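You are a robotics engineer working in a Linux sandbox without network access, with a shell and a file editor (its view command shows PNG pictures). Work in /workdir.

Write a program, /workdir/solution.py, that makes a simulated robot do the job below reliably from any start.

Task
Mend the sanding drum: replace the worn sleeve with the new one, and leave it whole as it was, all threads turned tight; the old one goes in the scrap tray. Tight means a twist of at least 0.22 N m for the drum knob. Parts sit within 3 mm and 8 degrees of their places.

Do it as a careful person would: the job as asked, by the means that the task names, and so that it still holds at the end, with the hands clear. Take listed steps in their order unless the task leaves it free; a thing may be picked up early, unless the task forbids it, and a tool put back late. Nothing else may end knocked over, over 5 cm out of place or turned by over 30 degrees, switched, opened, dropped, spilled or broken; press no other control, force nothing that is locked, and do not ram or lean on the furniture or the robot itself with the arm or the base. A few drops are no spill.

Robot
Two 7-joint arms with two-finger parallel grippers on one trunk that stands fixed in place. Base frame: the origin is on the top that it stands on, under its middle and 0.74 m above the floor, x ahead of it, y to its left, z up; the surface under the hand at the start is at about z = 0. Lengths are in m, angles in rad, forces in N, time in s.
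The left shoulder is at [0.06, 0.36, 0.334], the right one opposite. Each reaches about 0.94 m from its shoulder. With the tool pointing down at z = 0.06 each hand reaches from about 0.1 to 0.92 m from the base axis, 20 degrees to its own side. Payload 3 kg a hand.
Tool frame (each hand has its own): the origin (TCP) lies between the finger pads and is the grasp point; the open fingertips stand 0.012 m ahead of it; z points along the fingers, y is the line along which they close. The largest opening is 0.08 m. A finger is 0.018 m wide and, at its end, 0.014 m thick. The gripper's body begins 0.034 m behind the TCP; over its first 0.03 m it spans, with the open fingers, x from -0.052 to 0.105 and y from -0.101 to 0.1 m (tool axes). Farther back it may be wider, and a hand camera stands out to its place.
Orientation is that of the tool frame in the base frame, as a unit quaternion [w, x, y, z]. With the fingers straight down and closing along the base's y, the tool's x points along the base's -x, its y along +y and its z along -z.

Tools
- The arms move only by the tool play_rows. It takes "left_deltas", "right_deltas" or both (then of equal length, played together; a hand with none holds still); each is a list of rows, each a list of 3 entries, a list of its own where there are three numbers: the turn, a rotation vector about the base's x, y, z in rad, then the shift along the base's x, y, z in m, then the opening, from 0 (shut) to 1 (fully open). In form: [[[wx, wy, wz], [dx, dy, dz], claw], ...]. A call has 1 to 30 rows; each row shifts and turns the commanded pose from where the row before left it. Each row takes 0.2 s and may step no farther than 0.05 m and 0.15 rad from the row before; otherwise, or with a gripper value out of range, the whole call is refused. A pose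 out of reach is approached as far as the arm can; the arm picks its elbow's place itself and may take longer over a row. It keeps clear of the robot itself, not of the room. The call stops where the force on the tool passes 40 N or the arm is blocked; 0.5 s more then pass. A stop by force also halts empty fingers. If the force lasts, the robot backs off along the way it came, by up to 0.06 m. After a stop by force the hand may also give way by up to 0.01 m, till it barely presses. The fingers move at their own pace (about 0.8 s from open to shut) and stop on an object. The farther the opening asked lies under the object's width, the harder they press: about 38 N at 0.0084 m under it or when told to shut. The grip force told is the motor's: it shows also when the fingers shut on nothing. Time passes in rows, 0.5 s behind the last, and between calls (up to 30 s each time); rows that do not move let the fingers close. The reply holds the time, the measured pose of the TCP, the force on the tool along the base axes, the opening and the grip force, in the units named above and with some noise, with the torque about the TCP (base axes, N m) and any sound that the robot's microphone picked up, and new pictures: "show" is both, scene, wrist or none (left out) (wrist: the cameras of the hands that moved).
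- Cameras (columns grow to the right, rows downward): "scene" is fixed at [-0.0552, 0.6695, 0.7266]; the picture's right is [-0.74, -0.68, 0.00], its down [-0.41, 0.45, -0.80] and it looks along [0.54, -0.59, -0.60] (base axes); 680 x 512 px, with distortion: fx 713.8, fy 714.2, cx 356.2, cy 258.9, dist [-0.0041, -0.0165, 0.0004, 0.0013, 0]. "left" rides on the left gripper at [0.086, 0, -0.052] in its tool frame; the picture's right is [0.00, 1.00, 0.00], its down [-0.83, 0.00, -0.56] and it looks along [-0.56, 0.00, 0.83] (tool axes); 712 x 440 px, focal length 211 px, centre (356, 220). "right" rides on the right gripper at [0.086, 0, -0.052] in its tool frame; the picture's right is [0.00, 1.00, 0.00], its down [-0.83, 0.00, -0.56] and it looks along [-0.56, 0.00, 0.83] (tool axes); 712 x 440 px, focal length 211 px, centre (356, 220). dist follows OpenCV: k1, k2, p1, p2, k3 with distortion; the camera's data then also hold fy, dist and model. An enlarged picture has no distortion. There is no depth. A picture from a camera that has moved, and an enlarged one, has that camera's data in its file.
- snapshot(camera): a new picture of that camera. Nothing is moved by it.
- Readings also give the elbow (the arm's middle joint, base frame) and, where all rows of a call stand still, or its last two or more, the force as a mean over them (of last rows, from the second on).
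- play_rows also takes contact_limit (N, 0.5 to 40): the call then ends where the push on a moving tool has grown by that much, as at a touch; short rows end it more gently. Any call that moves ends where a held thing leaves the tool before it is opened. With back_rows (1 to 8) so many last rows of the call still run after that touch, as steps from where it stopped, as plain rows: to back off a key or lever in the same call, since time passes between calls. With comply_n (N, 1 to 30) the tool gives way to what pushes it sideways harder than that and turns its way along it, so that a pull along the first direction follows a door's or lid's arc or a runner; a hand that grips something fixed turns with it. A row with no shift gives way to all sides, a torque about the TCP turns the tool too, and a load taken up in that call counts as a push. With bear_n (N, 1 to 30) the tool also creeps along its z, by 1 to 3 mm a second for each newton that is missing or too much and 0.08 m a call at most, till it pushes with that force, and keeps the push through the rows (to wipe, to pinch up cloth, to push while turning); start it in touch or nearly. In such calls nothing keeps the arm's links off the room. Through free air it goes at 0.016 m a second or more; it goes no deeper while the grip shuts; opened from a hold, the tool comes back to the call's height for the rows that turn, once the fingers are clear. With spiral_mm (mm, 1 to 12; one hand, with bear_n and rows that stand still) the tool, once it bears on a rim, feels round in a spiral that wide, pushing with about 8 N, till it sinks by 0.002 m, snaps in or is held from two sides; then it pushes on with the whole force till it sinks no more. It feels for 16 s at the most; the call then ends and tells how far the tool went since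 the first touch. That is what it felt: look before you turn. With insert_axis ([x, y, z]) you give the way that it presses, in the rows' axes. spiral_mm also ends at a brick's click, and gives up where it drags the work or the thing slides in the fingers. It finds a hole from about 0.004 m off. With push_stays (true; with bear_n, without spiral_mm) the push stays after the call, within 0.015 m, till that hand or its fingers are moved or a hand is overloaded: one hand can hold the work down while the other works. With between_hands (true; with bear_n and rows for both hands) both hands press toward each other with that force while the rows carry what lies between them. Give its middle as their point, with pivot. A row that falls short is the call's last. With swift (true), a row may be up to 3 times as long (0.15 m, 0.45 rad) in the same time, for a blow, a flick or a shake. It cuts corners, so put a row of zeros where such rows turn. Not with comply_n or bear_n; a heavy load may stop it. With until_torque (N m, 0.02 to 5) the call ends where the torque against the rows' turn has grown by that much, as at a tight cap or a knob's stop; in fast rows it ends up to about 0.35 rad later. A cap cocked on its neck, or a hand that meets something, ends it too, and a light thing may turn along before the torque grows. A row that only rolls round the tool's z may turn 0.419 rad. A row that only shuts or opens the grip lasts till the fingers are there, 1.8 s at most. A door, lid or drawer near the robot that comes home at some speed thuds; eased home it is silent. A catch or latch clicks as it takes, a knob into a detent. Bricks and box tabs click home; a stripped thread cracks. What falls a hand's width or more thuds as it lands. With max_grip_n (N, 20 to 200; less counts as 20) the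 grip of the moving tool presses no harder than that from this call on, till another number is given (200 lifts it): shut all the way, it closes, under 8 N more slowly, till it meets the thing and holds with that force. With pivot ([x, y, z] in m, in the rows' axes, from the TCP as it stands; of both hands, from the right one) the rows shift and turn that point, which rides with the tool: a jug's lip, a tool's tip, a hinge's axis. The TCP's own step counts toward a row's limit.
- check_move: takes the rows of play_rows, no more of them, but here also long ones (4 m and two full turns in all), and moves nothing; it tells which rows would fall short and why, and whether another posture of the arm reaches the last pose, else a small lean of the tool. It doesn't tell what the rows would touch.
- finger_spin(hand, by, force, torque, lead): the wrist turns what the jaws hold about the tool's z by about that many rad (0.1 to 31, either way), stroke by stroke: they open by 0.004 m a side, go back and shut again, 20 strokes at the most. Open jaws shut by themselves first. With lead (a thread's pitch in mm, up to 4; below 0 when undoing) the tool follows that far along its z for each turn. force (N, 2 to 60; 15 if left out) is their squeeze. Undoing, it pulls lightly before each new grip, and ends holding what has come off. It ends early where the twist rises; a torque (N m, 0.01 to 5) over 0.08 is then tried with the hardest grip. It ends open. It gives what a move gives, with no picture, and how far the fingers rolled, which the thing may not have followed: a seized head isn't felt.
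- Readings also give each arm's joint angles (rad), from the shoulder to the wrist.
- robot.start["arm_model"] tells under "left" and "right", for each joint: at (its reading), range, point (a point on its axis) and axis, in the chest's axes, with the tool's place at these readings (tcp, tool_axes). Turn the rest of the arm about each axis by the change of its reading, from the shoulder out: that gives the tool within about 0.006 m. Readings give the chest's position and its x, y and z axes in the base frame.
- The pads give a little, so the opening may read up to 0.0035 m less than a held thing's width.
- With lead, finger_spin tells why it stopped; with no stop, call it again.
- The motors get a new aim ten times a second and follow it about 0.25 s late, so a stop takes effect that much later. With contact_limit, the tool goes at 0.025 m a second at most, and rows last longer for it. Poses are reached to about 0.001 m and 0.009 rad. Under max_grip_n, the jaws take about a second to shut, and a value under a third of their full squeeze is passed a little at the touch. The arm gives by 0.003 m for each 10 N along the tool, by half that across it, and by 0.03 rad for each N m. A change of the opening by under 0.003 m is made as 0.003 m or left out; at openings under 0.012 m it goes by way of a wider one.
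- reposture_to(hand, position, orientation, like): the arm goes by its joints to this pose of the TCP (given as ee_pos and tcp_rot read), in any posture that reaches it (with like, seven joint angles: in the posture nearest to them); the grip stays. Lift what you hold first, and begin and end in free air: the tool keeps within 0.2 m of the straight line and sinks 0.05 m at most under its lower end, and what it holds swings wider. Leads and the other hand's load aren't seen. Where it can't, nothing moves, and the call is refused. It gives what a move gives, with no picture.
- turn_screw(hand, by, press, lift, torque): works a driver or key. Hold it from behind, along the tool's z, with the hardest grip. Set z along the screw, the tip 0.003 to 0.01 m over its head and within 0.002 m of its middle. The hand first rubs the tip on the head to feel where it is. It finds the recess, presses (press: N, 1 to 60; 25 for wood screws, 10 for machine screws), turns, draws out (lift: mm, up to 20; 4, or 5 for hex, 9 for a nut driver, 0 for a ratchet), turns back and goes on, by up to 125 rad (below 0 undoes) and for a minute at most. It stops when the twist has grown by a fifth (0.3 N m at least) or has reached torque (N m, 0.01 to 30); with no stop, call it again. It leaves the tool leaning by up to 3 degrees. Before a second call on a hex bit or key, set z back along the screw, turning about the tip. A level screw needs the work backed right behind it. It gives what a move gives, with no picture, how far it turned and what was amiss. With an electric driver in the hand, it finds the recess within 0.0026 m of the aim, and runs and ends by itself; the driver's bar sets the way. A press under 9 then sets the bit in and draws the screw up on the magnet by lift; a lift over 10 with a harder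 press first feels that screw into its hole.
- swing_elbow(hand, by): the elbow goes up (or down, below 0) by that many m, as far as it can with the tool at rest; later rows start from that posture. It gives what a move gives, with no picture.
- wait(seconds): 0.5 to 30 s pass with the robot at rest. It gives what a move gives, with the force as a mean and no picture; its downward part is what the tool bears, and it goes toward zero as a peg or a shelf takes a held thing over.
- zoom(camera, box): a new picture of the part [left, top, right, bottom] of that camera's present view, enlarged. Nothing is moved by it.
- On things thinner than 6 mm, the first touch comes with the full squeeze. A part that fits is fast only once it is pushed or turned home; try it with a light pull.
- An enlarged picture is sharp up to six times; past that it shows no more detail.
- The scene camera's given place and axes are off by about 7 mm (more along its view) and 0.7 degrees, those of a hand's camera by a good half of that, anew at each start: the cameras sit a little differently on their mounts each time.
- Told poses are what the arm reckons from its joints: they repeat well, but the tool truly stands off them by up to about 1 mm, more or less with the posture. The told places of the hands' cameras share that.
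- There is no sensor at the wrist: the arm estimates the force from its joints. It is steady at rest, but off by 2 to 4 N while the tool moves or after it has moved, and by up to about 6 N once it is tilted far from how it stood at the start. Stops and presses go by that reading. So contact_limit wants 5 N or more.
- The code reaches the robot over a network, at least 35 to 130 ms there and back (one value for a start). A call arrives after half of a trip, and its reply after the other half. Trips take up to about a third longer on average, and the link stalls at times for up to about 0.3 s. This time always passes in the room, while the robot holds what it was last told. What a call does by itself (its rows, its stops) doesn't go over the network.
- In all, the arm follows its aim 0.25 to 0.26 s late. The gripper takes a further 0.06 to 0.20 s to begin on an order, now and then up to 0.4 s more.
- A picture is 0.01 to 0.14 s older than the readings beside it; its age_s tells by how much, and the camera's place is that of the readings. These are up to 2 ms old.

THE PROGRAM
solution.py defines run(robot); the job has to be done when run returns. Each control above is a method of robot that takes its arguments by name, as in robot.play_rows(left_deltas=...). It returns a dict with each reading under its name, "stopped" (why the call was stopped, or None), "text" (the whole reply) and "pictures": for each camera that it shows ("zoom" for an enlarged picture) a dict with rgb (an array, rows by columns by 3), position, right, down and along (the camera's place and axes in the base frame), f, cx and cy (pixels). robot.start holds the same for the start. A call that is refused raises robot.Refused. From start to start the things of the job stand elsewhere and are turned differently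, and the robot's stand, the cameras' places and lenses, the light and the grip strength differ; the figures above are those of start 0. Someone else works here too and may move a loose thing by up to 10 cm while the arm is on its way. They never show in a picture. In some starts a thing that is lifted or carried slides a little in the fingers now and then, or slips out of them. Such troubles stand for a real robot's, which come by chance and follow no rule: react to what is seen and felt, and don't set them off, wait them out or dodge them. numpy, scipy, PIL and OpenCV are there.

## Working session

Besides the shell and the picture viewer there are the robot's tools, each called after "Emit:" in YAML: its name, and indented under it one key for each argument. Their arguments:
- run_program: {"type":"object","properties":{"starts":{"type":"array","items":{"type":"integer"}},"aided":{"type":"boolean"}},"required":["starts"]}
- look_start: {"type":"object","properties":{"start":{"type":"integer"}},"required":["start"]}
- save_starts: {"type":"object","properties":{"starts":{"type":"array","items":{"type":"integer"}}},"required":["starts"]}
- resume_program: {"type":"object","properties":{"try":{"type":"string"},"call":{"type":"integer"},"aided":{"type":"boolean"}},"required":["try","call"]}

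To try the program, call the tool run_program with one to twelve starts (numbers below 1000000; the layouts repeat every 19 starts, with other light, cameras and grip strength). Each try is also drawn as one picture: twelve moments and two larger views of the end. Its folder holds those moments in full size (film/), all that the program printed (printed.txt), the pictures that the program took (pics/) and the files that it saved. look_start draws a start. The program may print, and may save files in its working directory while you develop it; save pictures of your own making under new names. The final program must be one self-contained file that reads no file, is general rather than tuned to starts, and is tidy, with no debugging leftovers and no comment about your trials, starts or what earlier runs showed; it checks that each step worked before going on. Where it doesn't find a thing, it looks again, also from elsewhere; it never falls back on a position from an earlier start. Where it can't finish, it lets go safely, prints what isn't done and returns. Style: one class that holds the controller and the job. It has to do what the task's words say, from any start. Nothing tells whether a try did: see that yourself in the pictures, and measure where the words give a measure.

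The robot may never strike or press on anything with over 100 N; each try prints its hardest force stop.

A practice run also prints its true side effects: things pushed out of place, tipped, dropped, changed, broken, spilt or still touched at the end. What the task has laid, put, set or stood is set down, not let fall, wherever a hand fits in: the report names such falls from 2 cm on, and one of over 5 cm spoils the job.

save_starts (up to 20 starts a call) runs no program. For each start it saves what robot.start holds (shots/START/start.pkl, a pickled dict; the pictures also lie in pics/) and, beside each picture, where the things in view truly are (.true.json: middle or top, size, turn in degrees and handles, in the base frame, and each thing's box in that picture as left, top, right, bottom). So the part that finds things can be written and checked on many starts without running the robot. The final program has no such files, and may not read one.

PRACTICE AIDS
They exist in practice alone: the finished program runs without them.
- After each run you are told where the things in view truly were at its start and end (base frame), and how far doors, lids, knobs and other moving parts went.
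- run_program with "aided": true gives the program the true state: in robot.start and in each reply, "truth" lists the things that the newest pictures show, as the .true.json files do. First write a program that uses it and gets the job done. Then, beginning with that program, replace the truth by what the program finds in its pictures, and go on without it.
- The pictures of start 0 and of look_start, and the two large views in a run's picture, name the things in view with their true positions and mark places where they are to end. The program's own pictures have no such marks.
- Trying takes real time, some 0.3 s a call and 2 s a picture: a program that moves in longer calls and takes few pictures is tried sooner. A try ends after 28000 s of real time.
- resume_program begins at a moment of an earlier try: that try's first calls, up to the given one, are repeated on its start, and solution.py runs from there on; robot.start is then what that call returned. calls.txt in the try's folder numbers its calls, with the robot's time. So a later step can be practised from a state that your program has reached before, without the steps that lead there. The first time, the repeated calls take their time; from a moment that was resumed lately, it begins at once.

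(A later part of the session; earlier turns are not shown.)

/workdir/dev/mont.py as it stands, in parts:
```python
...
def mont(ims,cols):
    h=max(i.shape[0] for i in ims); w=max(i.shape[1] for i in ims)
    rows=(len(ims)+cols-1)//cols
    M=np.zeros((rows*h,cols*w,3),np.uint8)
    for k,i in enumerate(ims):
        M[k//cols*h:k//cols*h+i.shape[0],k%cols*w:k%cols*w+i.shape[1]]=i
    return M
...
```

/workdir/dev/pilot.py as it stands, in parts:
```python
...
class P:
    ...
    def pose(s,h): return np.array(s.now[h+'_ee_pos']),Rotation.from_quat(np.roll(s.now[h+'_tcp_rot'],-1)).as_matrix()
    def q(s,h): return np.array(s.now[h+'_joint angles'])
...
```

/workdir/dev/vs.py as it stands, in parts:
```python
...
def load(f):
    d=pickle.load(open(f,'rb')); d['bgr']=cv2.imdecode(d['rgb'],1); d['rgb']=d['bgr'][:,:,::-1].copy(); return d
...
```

```bash
cd /workdir && cat > dev/col.py <<'E'
import pickle,json,glob,numpy as np,cv2,os,sys
sys.path.insert(0,'dev'); from vs import load
def proj(c,P):
    d=np.atleast_2d(P)-c['position']; z=d@np.array(c['along']); return np.c_[c['cx']+c['f']*(d@np.array(c['right']))/z,c['cy']+c['f']*(d@np.array(c['down']))/z]
def feat(rgb):
    l=np.log(cv2.GaussianBlur(rgb.astype(np.float32),(0,0),0.7)+8); return np.dstack([l[...,0]-l[...,1],l[...,2]-l[...,1],l[...,1]])
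def samp(F,c,P):
    uv=proj(c,P).round().astype(int); ok=(uv[:,0]>=0)&(uv[:,0]<F.shape[1])&(uv[:,1]>=0)&(uv[:,1]<(260 if c['f']<212 else F.shape[0])); return F[uv[ok,1],uv[ok,0]]
rng=np.random.default_rng(0)
def pts(t,c):
    n=t['name']; C=np.array(t['centre']); a=rng.uniform(0,6.28,60); e=np.array(c['position'])-C; ae=np.arctan2(e[1],e[0])
    y=np.radians(t['yaw']); R=np.array([[np.cos(y),-np.sin(y),0],[np.sin(y),np.cos(y),0],[0,0,1]]); u=rng.uniform(-1,1,(60,3))
    if t['tilt']>10 and n!='leaflet': return
    if n=='drum knob': return C+np.c_[0.011*np.cos(a),0.011*np.sin(a),0*a+0.0185]
    if n=='clamp disc' and c['f']>212 and 'knob' not in c['tag'] and 'cal' not in c['tag']: return C+np.c_[0.015*np.cos(a),0.015*np.sin(a),0*a+0.004]
    if 'sleeve' in n and np.hypot(*e[:2])>0.06: b=ae+u[:,0]*0.8; return C+np.c_[0.0215*np.cos(b),0.0215*np.sin(b),u[:,1]*0.025]
    if c['f']>212: return
    if n=='scrap tray': return C+(u*[0.05,0.04,0])@R.T
    if n=='spares board': return C+(u*[0.06,0.06,0])@R.T
    if n=='sanding drum': u[:,0]=np.sign(u[:,0])*0.065; return C*[1,1,0]+(u*[1,0.04,0]+[0,0,0.012])@R.T
    if n=='leaflet': return C*[1,1,0]+(u*[0.19,0,0]+[0,-0.09,0.006])@R.T
S={}; W=[]
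def wood(F,c):
    g=np.array(np.meshgrid(np.linspace(0.17,0.45,30),np.linspace(-0.4,0.45,60),[0])).reshape(3,-1).T; v=samp(F,c,g); return np.median(v,0),v
def add(F,c,T,w):
    for t in T:
        if 'centre' not in t: continue
        P=pts(t,c)
        if P is not None: S.setdefault(t['name'],[]).append(samp(F,c,P)-w)
for d in glob.glob('shots/*'):
    st=pickle.load(open(d+'/start.pkl','rb'))
    for h in ('left','right'):
        c=st['pictures'][h]; F=feat(c['rgb']); w,v=wood(F,c); W.append(w); S.setdefault('all',[]).append(v[::10]-w)
        add(F,c,json.load(open(glob.glob(d+f'/pics/*{h}*.true.json')[0]))['things'],w)
for d in glob.glob('runs/015*')+['runs/014_start3']:
    w={}
    for f in sorted(glob.glob(d+'/v*.pkl')):
        c=load(f); F=feat(c['rgb'])
        if c['tag']=='survey': w[c['hand']]=wood(F,c)[0]
        if c['hand'] in w and c['truth']: add(F,c,[t for t in c['truth'] if c['f']<212 or (t['name'][-5:].strip()+t['name'][0]) in c['tag']],w[c['hand']])
print(np.percentile(W,[0,10,50,90,100],axis=0).round(2))
cols={'all':(200,200,200),'drum knob':(0,140,255),'clamp disc':(255,0,255),'new sleeve':(0,0,200),'worn sleeve':(0,200,200),'scrap tray':(0,160,0),'spares board':(255,80,0),'sanding drum':(0,0,0),'leaflet':(200,200,0)}
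I=np.full((800,1600,3),255,np.uint8)
for n,col in cols.items():
    v=np.vstack(S[n]); print(n,len(v),np.percentile(v,[5,25,50,75,95],axis=0).round(2).T.tolist())
    for p in v[rng.integers(0,len(v),3000)]:
        cv2.circle(I,(int(400+p[0]*330),int(400-p[1]*330)),1,col,-1); cv2.circle(I,(int(1200+p[1]*330),int(300-p[2]*220)),1,col,-1)
cv2.imwrite('dev/t.png',I)
E
python3 dev/col.py
```

```text
[[ 0.13 -0.6   4.44]
 [ 0.2  -0.45  4.49]
 [ 0.24 -0.4   4.61]
 [ 0.28 -0.33  4.79]
 [ 0.57 -0.28  4.94]]
all 11907 [[-0.63, -0.16, -0.01, 0.02, 0.06], [-0.15, -0.04, 0.01, 0.12, 0.39], [-0.6, -0.16, 0.02, 0.15, 0.36]]
drum knob 9948 [[-0.15, 0.27, 0.35, 0.4, 0.47], [-1.37, -1.03, -0.59, -0.23, 0.22], [-0.71, -0.36, 0.01, 0.2, 0.35]]
clamp disc 4897 [[-0.24, -0.21, -0.19, -0.17, -0.14], [0.17, 0.23, 0.26, 0.3, 0.35], [-0.32, -0.16, -0.04, 0.11, 0.43]]
new sleeve 7100 [[0.06, 0.44, 0.48, 0.52, 0.56], [-0.14, -0.04, 0.01, 0.06, 0.25], [-1.17, -0.99, -0.87, -0.77, -0.56]]
worn sleeve 8201 [[-0.17, -0.07, -0.05, -0.02, 0.02], [-0.11, -0.01, 0.03, 0.07, 0.15], [-0.82, -0.48, -0.3, -0.12, 0.07]]
scrap tray 5774 [[-0.72, -0.67, -0.63, -0.58, -0.43], [-0.16, -0.12, -0.08, -0.02, 0.05], [-0.29, -0.1, -0.02, 0.05, 0.16]]
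spares board 6275 [[-0.36, -0.34, -0.33, -0.31, 0.41], [0.03, 0.38, 0.4, 0.42, 0.44], [-0.9, -0.3, -0.2, -0.12, 0.03]]
sanding drum 7047 [[-0.23, -0.2, -0.17, -0.14, 0.26], [-0.21, 0.17, 0.23, 0.3, 0.35], [-0.88, -0.69, -0.53, -0.25, 0.2]]
leaflet 6347 [[-0.22, -0.2, -0.19, -0.18, -0.15], [0.21, 0.27, 0.29, 0.31, 0.33], [0.05, 0.42, 0.5, 0.55, 0.63]]
```

View /workdir/dev/t.png

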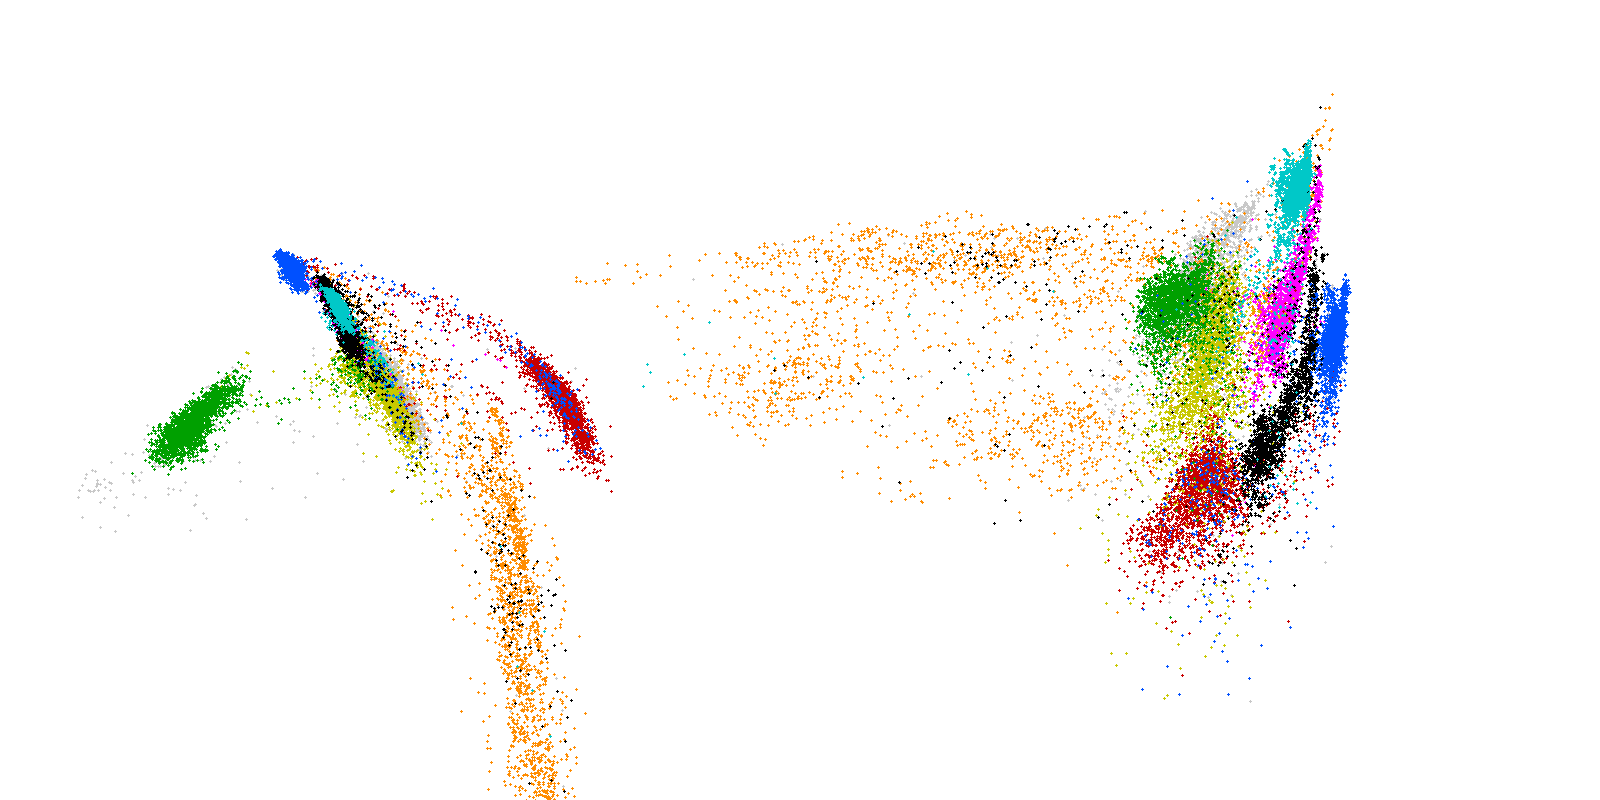

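```bash
cd /workdir && cat > dev/dim.py <<'E'
import sys,glob,numpy as np,cv2
sys.path.insert(0,'dev'); from vs import load; from mont import mont
from scipy.optimize import least_squares
from scipy.spatial.transform import Rotation
def proj(c,P):
    d=np.atleast_2d(P)-c['position']; z=d@np.array(c['along']); return np.c_[c['cx']+c['f']*(d@np.array(c['right']))/z,c['cy']+c['f']*(d@np.array(c['down']))/z]
def fix(c,x):
    p,R=c['tcp']; T=Rotation.from_rotvec(R@x[3:6]).as_matrix(); d=dict(c); d['position']=np.array(c['position'])+R@x[:3]
    for k in ('right','down','along'): d[k]=T@np.array(c[k])
    return d
def cap(c):
    l=np.log(c['rgb'].astype(np.float32)+8); m=(cv2.GaussianBlur(l[...,0]-l[...,1],(0,0),1.5)>0.35).astype(np.uint8)
    cs,h=cv2.findContours(m,cv2.RETR_CCOMP,cv2.CHAIN_APPROX_NONE); k=proj(c,K)[0]
    best=min([cv2.fitEllipse(x) for x,hh in zip(cs,h[0]) if hh[3]>=0 and cv2.contourArea(x)>400],key=lambda e:np.hypot(*(np.array(e[0])-k))); return np.array(best[0])+0.5
def calib(d):
    global K
    V=[load(f) for f in sorted(glob.glob(d+'/v*_cal.pkl'))]; V=[v for v in V if v['hand']=='right']
    t=[t for t in V[0]['truth'] if t['name']=='drum knob'][0]; K=np.array(t['centre'][:2]+[0.173]); U=[cap(v) for v in V]
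    def res(x): return np.concatenate([(proj(fix(v,x),K+[x[6],x[7],0])[0]-u)/v['f']*np.linalg.norm(K-v['position'])*1000 for v,u in zip(V,U)]+[x[:3]/0.005*0.1,x[3:6]/0.008*0.1])
    r=least_squares(res,np.zeros(8),x_scale=1e-3); print(d,(r.x*1000).round(1),'res',np.abs(r.fun[:12]).max().round(2)); return r.x,K+[r.x[6],r.x[7],0]
def rect(c,o,u,v,half=0.027,n=540):
    g=np.linspace(-half,half,n); P=o+g[None,:,None]*u+g[:,None,None]*v; uv=proj(c,P.reshape(-1,3)).reshape(n,n,2).astype(np.float32)-0.5
    return cv2.remap(c['bgr'],uv[...,0],uv[...,1],cv2.INTER_LINEAR)
if __name__=='__main__':
    for d in sorted(glob.glob('runs/015*')): calib(d)
    d='runs/015_start8'; x,K=calib(d); X,Y,Z=np.eye(3); ims=[]
    for g,z in [('top_knobd',0.173),('top_discc',0.136),('top_leevew',0.128),('drumtop_n',0.15),('drumtop_n',0.126)]:
        c=fix(load(sorted(glob.glob(d+f'/v*_{g}.pkl'))[0]),x); im=rect(c,np.r_[K[:2],z],X,Y); 
        if g=='top_knobd':
            l=np.log(im.astype(np.float32)+8); m=(cv2.GaussianBlur(l[...,2]-l[...,1],(0,0),1.5)>0.3).astype(np.uint8)
            cs,h=cv2.findContours(m,cv2.RETR_CCOMP,cv2.CHAIN_APPROX_NONE); cs=sorted(cs,key=len)[::-1]
            e=cv2.fitEllipse(cs[1]); print('cap',e); q=(cs[0][:,0]-e[0])*0.054/539*1000; r=np.hypot(*q.T); th=np.arctan2(q[:,1],q[:,0])
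            ph=np.angle(np.sum((r-r.mean())*np.exp(6j*th)))/6; A=np.array([np.cos(6*k*(th-ph)) for k in range(4)]).T; co=np.linalg.lstsq(A,r,rcond=None)[0]; print('star',co.round(2),np.std(A@co-r),np.degrees(ph),r.min(),r.max())
        for k in range(-25,26,5): cv2.line(im,(270+k*10,265),(270+k*10,275),(0,255,0),1); cv2.line(im,(265,270+k*10),(275,270+k*10),(0,255,0),1)
        ims.append(im)
    c=load(sorted(glob.glob(d+'/v*_at_knobd.pkl'))[0]); ims.append(cv2.resize(c['bgr'][:,136:576],(540,540)))
    cv2.imwrite('dev/t.png',mont(ims,3))
E
python3 dev/dim.py
```

```text
runs/015_start0 [-3.   0.1  3.5  2.4 -7.5  1.4 -0.8 -0.8] res 0.13
runs/015_start10 [ 4.6  2.5 -5.   5.2 -1.9  2.5  0.9 -0.3] res 0.08
runs/015_start5 [ 3.  -2.5 -2.9 -1.4 -3.9  0.3  0.6 -0.2] res 0.21
runs/015_start7 [ 0.2 -2.1  5.1  2.   8.9 -8.3  0.3  0.3] res 0.09
runs/015_start8 [ 0.4  3.2  1.3 -7.3  3.5 -8.9  0.1 -1.1] res 0.17
runs/015_start9 [-0.4  1.2  0.5 -5.4  4.4 -5.7  1.1 -0.7] res 0.15
runs/015_start8 [ 0.4  3.2  1.3 -7.3  3.5 -8.9  0.1 -1.1] res 0.17
cap ((269.51080322265625, 269.071044921875), (138.76454162597656, 138.885986328125), 130.6444854736328)
star [17.24  2.83 -0.02 -0.05] 0.11259609692607404 8.801113340219581 14.351992575707234 20.216127567674413
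```

View /workdir/dev/t.png

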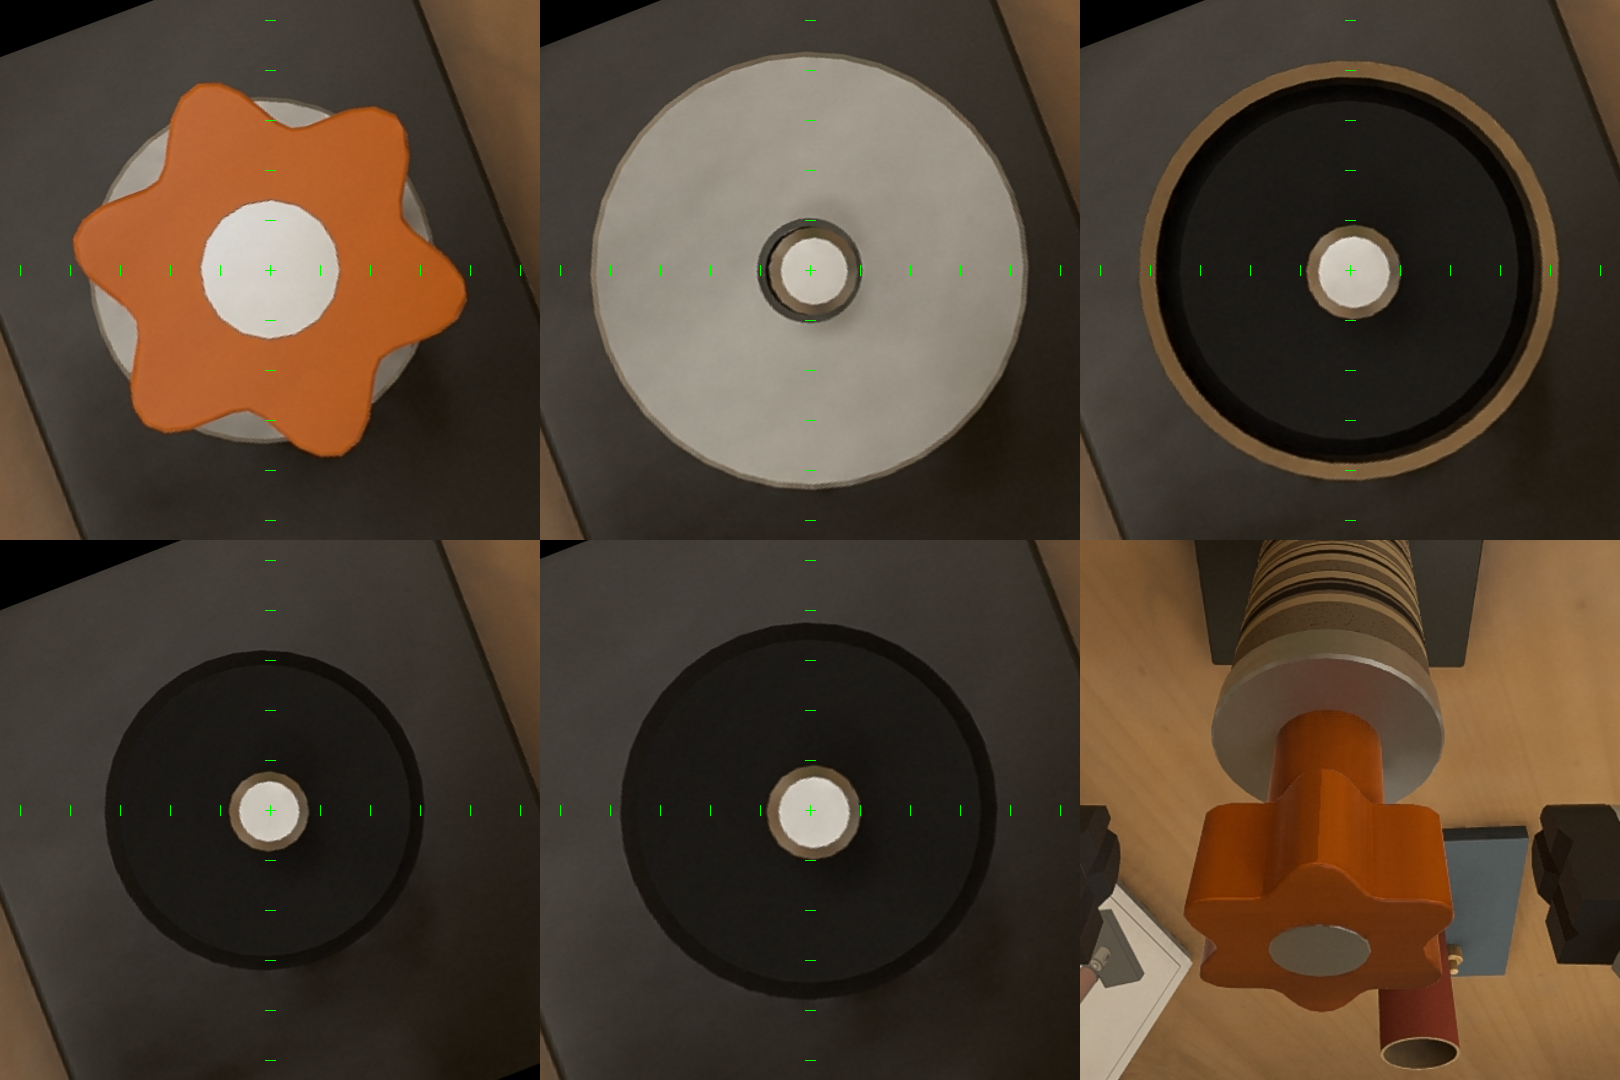

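```bash
cd /workdir && cat > dev/vis.py <<'E'
from types import SimpleNamespace
import cv2
import numpy as np
from scipy.spatial import cKDTree
from scipy.spatial.transform import Rotation
X, Y, Z = np.eye(3)
TUBE = [(0.0212, 0, -0.038, 0.038, 0.0194)]
SHAPES = {
    'knob': [(0.0168, 0.0028, 0.0045, 0.0185, 0.007), (0.009, 0, -0.0185, 0.0045, 0.004)],
    'disc': [(0.0219, 0, -0.004, 0.004, 0.0048)],
    'worn sleeve': TUBE, 'new sleeve': TUBE,
    'spindle': [(0.004, 0, 0.05, 0.0745, 0.003), (0.019, 0, -0.023, 0.05, 0.0173)],
}
SCALE = 4000
def turn(v): return Rotation.from_rotvec(v).as_matrix()
def unit(v): return v / np.linalg.norm(v, axis=-1, keepdims=True)
def frame(p=(0, 0, 0), R=np.eye(3)):
    T = np.eye(4); T[:3, :3], T[:3, 3] = R, p
    return T
def apply(T, points): return points @ T[:3, :3].T + T[:3, 3]
class V:
    def __init__(self): self.random = np.random.default_rng(0)
    @staticmethod
    def project(view, points):
        rays = (points - view.eye) @ view.lens.T
        return rays[..., :2] / np.maximum(rays[..., 2:], 1e-3)

    @staticmethod
    def aim_view(view, target, radius):
        along = unit(target - view.eye)
        right = unit(np.cross(view.lens[1], along)); half = int(radius * SCALE)
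        f = SCALE * np.linalg.norm(target - view.eye)
        lens = np.array([[f, 0, half], [0, f, half], [0, 0, 1]]) @ np.array([right, np.cross(along, right), along])
        tint = cv2.warpPerspective(view.tint, lens @ np.linalg.inv(view.lens), (2 * half, 2 * half), flags=cv2.INTER_LINEAR, borderMode=cv2.BORDER_REPLICATE)
        tint = cv2.GaussianBlur(tint, (0, 0), 1.2)
        gx, gy = (cv2.Sobel(tint, cv2.CV_32F, i, 1 - i) * [120, 120, 160] for i in (1, 0))
        v, u = np.nonzero(cv2.Canny(gx.astype(np.int16), gy.astype(np.int16), LO, HI, L2gradient=True))
        g = (gx[v, u] + 1j * gy[v, u]) ** 2
        g = np.exp(1j * np.angle(-g.sum(axis=1)))
        edges = cKDTree(np.c_[u, v, 8 * g.real, 8 * g.imag])
        return SimpleNamespace(eye=view.eye, lens=lens, tint=tint, edges=edges)

    @staticmethod
    def outline(shape, eye):
        angle = np.linspace(0, 2 * np.pi, 120, endpoint=False)
        out = np.c_[np.cos(angle), np.sin(angle), 0 * angle]
        around = np.cross(Z, out)
        pieces = []
        for radius, lobe, low, high, ring in shape:
            wall = out * (radius + lobe * np.cos(6 * angle))[:, None]
            along = unit(np.roll(wall, -1, 0) - np.roll(wall, 1, 0))
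            front = np.sum(np.cross(along, Z) * (eye - wall), axis=1) > 0
            for z, face in ((high, eye[2] > high), (low, eye[2] < low)):
                pieces.append(np.c_[wall + Z * z, along][front | face][::1 + int(0.02 / radius)])
                if face:
                    pieces.append(np.c_[out * ring + Z * z, around][::1 + int(0.02 / ring ** 0.9)])
            for point in wall[front != np.roll(front, 1)]:
                pieces += [np.r_[point + Z * z, Z][None] for z in np.arange(low + 0.001, high, 0.002)]
        points, tangents = np.hsplit(np.vstack(pieces), 2)
        rays = points[:, None] + unit(eye - points)[:, None] * np.arange(0.001, 0.08, 0.002)[:, None]
        distance, bearing = np.hypot(rays[..., 0], rays[..., 1]), np.arctan2(rays[..., 1], rays[..., 0])
        hidden = np.zeros(len(points), bool)
        for radius, lobe, low, high, _ in shape:
            inside = distance < radius + lobe * np.cos(6 * bearing) - 0.0003
            hidden |= np.any(inside & (rays[..., 2] > low) & (rays[..., 2] < high), axis=1)
        return points[~hidden], tangents[~hidden]

    def fit(self, view, shape, pose, spread, axes=np.eye(3)):
        def posed(steps):
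            steps = steps * spread
            return turn(steps[:, 3:] @ axes.T) @ pose[:3, :3], pose[:3, 3] + steps[:, :3] @ axes.T

        def pixels(steps, points):
            R, p = posed(steps)
            return self.project(view, points @ R.transpose(0, 2, 1) + p[:, None])

        def match(steps, points, tangents, reach):
            at = pixels(steps, points)
            along = unit(pixels(steps, points + 1e-4 * tangents) - at) @ [1, 1j]
            key = np.dstack([at, 8 * (along ** 2).real, 8 * (along ** 2).imag])
            gap, index = view.edges.query(key, distance_upper_bound=3 * reach)
            normal = np.dstack([-along.imag, along.real])
            miss = np.sum((view.edges.data[index % view.edges.n, :2] - at) * normal, axis=2)
            return np.exp(-0.5 * (gap / reach) ** 2), miss, normal

        def visible(step):
            R, p = posed(step[None])
            return self.outline(shape, (view.eye - p[0]) @ R[0])

        def rank(steps, weight, count):
            return steps[np.argsort(0.004 * np.sum(steps ** 2, axis=1) - weight.mean(axis=1))[:count]]

        steps = self.random.normal(size=(900, 6)) * np.linspace(0, 1.3, 900)[:, None]
        points, tangents = visible(steps[0])
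        few = 1 + len(points) // 50
        steps = rank(steps, match(steps, points[::few], tangents[::few], 7)[0], 30)
        for reach, count in ((10, 30), (7, 30), (7, 20), (5, 12), (4, 8), (3, 4), (3, 2), (2.5, 1), (2.5, 1), (2.5, 1)):
            weight, miss, normal = match(steps, points, tangents, reach)
            at = pixels(steps, points)
            slope = np.stack([np.sum((pixels(steps + 0.01 * e, points) - at) * normal, axis=2) * 100 for e in np.eye(6)], axis=2)
            weighted = (slope * weight[..., None]).transpose(0, 2, 1)
            steps = steps + np.linalg.solve(weighted @ slope + 10 * np.eye(6), weighted @ miss[..., None] - 10 * steps[..., None])[..., 0]
            steps = rank(steps, match(steps, points, tangents, reach)[0], count)
            if count <= 4:
                points, tangents = visible(steps[0])
        R, p = posed(steps)
        return frame(p[0], R[0]), match(steps, points, tangents, 2.5)[0].mean()
LO,HI=10,20
E
cat > dev/tv.py <<'E'
import sys,glob,time,pickle,os,numpy as np,cv2
sys.path.insert(0,'dev'); from vs import load; from mont import mont; import dim; import vis; from vis import *
NAME={'knobd':('knob','drum knob'),'discc':('disc','clamp disc'),'leevew':('worn sleeve','worn sleeve'),'leeven':('new sleeve','new sleeve')}
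def mk(c):
    l=np.log(c['rgb'].astype(np.float32)+8); tint=np.dstack([l[...,0]-l[...,1],l[...,2]-l[...,1],l[...,1]])
    K=np.array([[c['f'],0,c['cx']-0.5],[0,c['f'],c['cy']-0.5],[0,0,1]]); return SimpleNamespace(eye=np.array(c['position']),lens=K@np.array([c['right'],c['down'],c['along']]),tint=tint)
def draw(v,shape,T,txt=''):
    t=v.tint; im=np.clip(np.exp(np.dstack([t[...,1]+t[...,2],t[...,2],t[...,0]+t[...,2]]))-8,0,255).astype(np.uint8)
    e=v.edges.data[:,:2].astype(int); im[e[:,1],e[:,0]]=(255,200,100)
    P,_=V.outline(shape,apply(np.linalg.inv(T),v.eye))
    for u in V.project(v,apply(T,P)): cv2.circle(im,tuple(u.round().astype(int).tolist()),1,(0,255,0),-1)
    cv2.putText(im,txt,(4,14),0,0.45,(0,255,255),1); return im
def cases(dirs,tags):
    for d in dirs:
        if not os.path.exists(d+'/cal.pk'): pickle.dump(dim.calib(d),open(d+'/cal.pk','wb'))
        x,K=pickle.load(open(d+'/cal.pk','rb'))
        for f in sorted(glob.glob(d+'/v*.pkl')):
            tag=os.path.basename(f)[5:-4].split('_')
            if tag[0] not in tags or tag[-1] not in NAME: continue
            c=load(f); n,tn=NAME[tag[1]]; t=[t for t in c['truth'] if t['name']==tn]
            if c['hand']!='right' or not t or t[0]['tilt']>5: continue
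            T=frame(t[0]['centre'],turn(Z*np.radians(t[0]['yaw']))); c=dim.fix(c,x)
            if np.linalg.norm(T[:3,3]-c['tcp'][0])>0.13: continue
            yield f,tag[0],n,c,T
if __name__=='__main__':
    v0=V(); rng=np.random.default_rng(1); ims=[]; St={}; t0=time.time(); k=0
    for f,tag,n,c,T in cases(sorted(glob.glob('runs/015*')),sys.argv[1].split(',')):
        if tag=='held': sp=np.array([0.003,0.001,0.003,0.03,0.12,0.1 if n=='knob' else 0]); ax=c['tcp'][1]
        else: sp=np.array([0.004,0.004,0.002,0.02,0.02,0.3 if n=='knob' else 0]); ax=np.eye(3)
        e=rng.normal(size=6)*sp; T0=frame(T[:3,3]+ax@e[:3],turn(ax@e[3:])@T[:3,:3])
        v=v0.aim_view(mk(c),T0[:3,3],0.058 if 'sleeve' in n else 0.04); T1,s=v0.fit(v,SHAPES[n],T0,sp,ax); k+=1
        err=c['tcp'][1].T@(T1[:3,3]-T[:3,3])*1000; tilt=np.degrees(np.arccos(T1[2,2]))
        St.setdefault((tag,n),[]).append(np.r_[err,tilt,s])
        if np.linalg.norm(err)>2.5 or tilt>3 or len(St[(tag,n)])==1: ims.append(cv2.resize(draw(v,SHAPES[n],T1,f'{f[9:22]} {s:.2f} {err.round(1)} {tilt:.0f}'),(400,400)))
    print((time.time()-t0)/k)
    for key,a in St.items(): a=np.array(a); print(key,len(a),'med',np.median(a,0).round(2),'sd',a.std(0).round(2),'min score',a[:,4].min().round(2))
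    cv2.imwrite('dev/t.png',mont(ims[:15],5))
E
python3 dev/tv.py hover,held,at 2>&1 | grep -v ^runs
```

```text
0.21673455692472912
('hover', 'knob') 9 med [ 0.94 -0.41 -1.15  0.74  0.81] sd [1.06 1.75 1.12 0.37 0.17] min score 0.27
('at', 'knob') 9 med [ 1.   -0.36 -0.79  0.3   0.79] sd [0.83 0.51 0.5  0.29 0.02] min score 0.75
('held', 'knob') 25 med [ 1.34 -0.25 -0.49  0.72  0.78] sd [0.72 0.66 0.34 0.47 0.01] min score 0.76
('hover', 'disc') 10 med [-0.55 -0.63  1.02  1.02  0.82] sd [0.68 0.52 0.46 0.76 0.03] min score 0.78
('at', 'disc') 10 med [-0.37 -0.33  0.74  0.98  0.76] sd [0.76 0.47 0.32 0.3  0.16] min score 0.29
('held', 'disc') 27 med [-1.5  -0.41  1.17  0.9   0.78] sd [0.83 0.66 0.37 0.28 0.04] min score 0.69
('hover', 'worn sleeve') 3 med [-0.6  -0.14  0.85  0.43  0.83] sd [1.01 0.51 0.29 0.44 0.01] min score 0.83
('at', 'worn sleeve') 3 med [-0.48 -0.08  0.43  0.37  0.6 ] sd [1.12 0.55 1.64 0.86 0.03] min score 0.54
('held', 'worn sleeve') 9 med [-0.62 -0.43  0.38  0.37  0.79] sd [0.76 0.49 0.22 0.55 0.04] min score 0.73
('at', 'new sleeve') 5 med [-0.96 -0.69  0.71  0.3   0.73] sd [0.94 0.58 0.2  0.18 0.1 ] min score 0.62
('hover', 'new sleeve') 4 med [-0.95 -0.42  1.12  0.23  0.94] sd [0.74 0.7  0.12 0.11 0.  ] min score 0.93
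('held', 'new sleeve') 12 med [-1.21 -0.37  0.89  0.34  0.83] sd [0.97 0.61 1.16 1.44 0.06] min score 0.66
```

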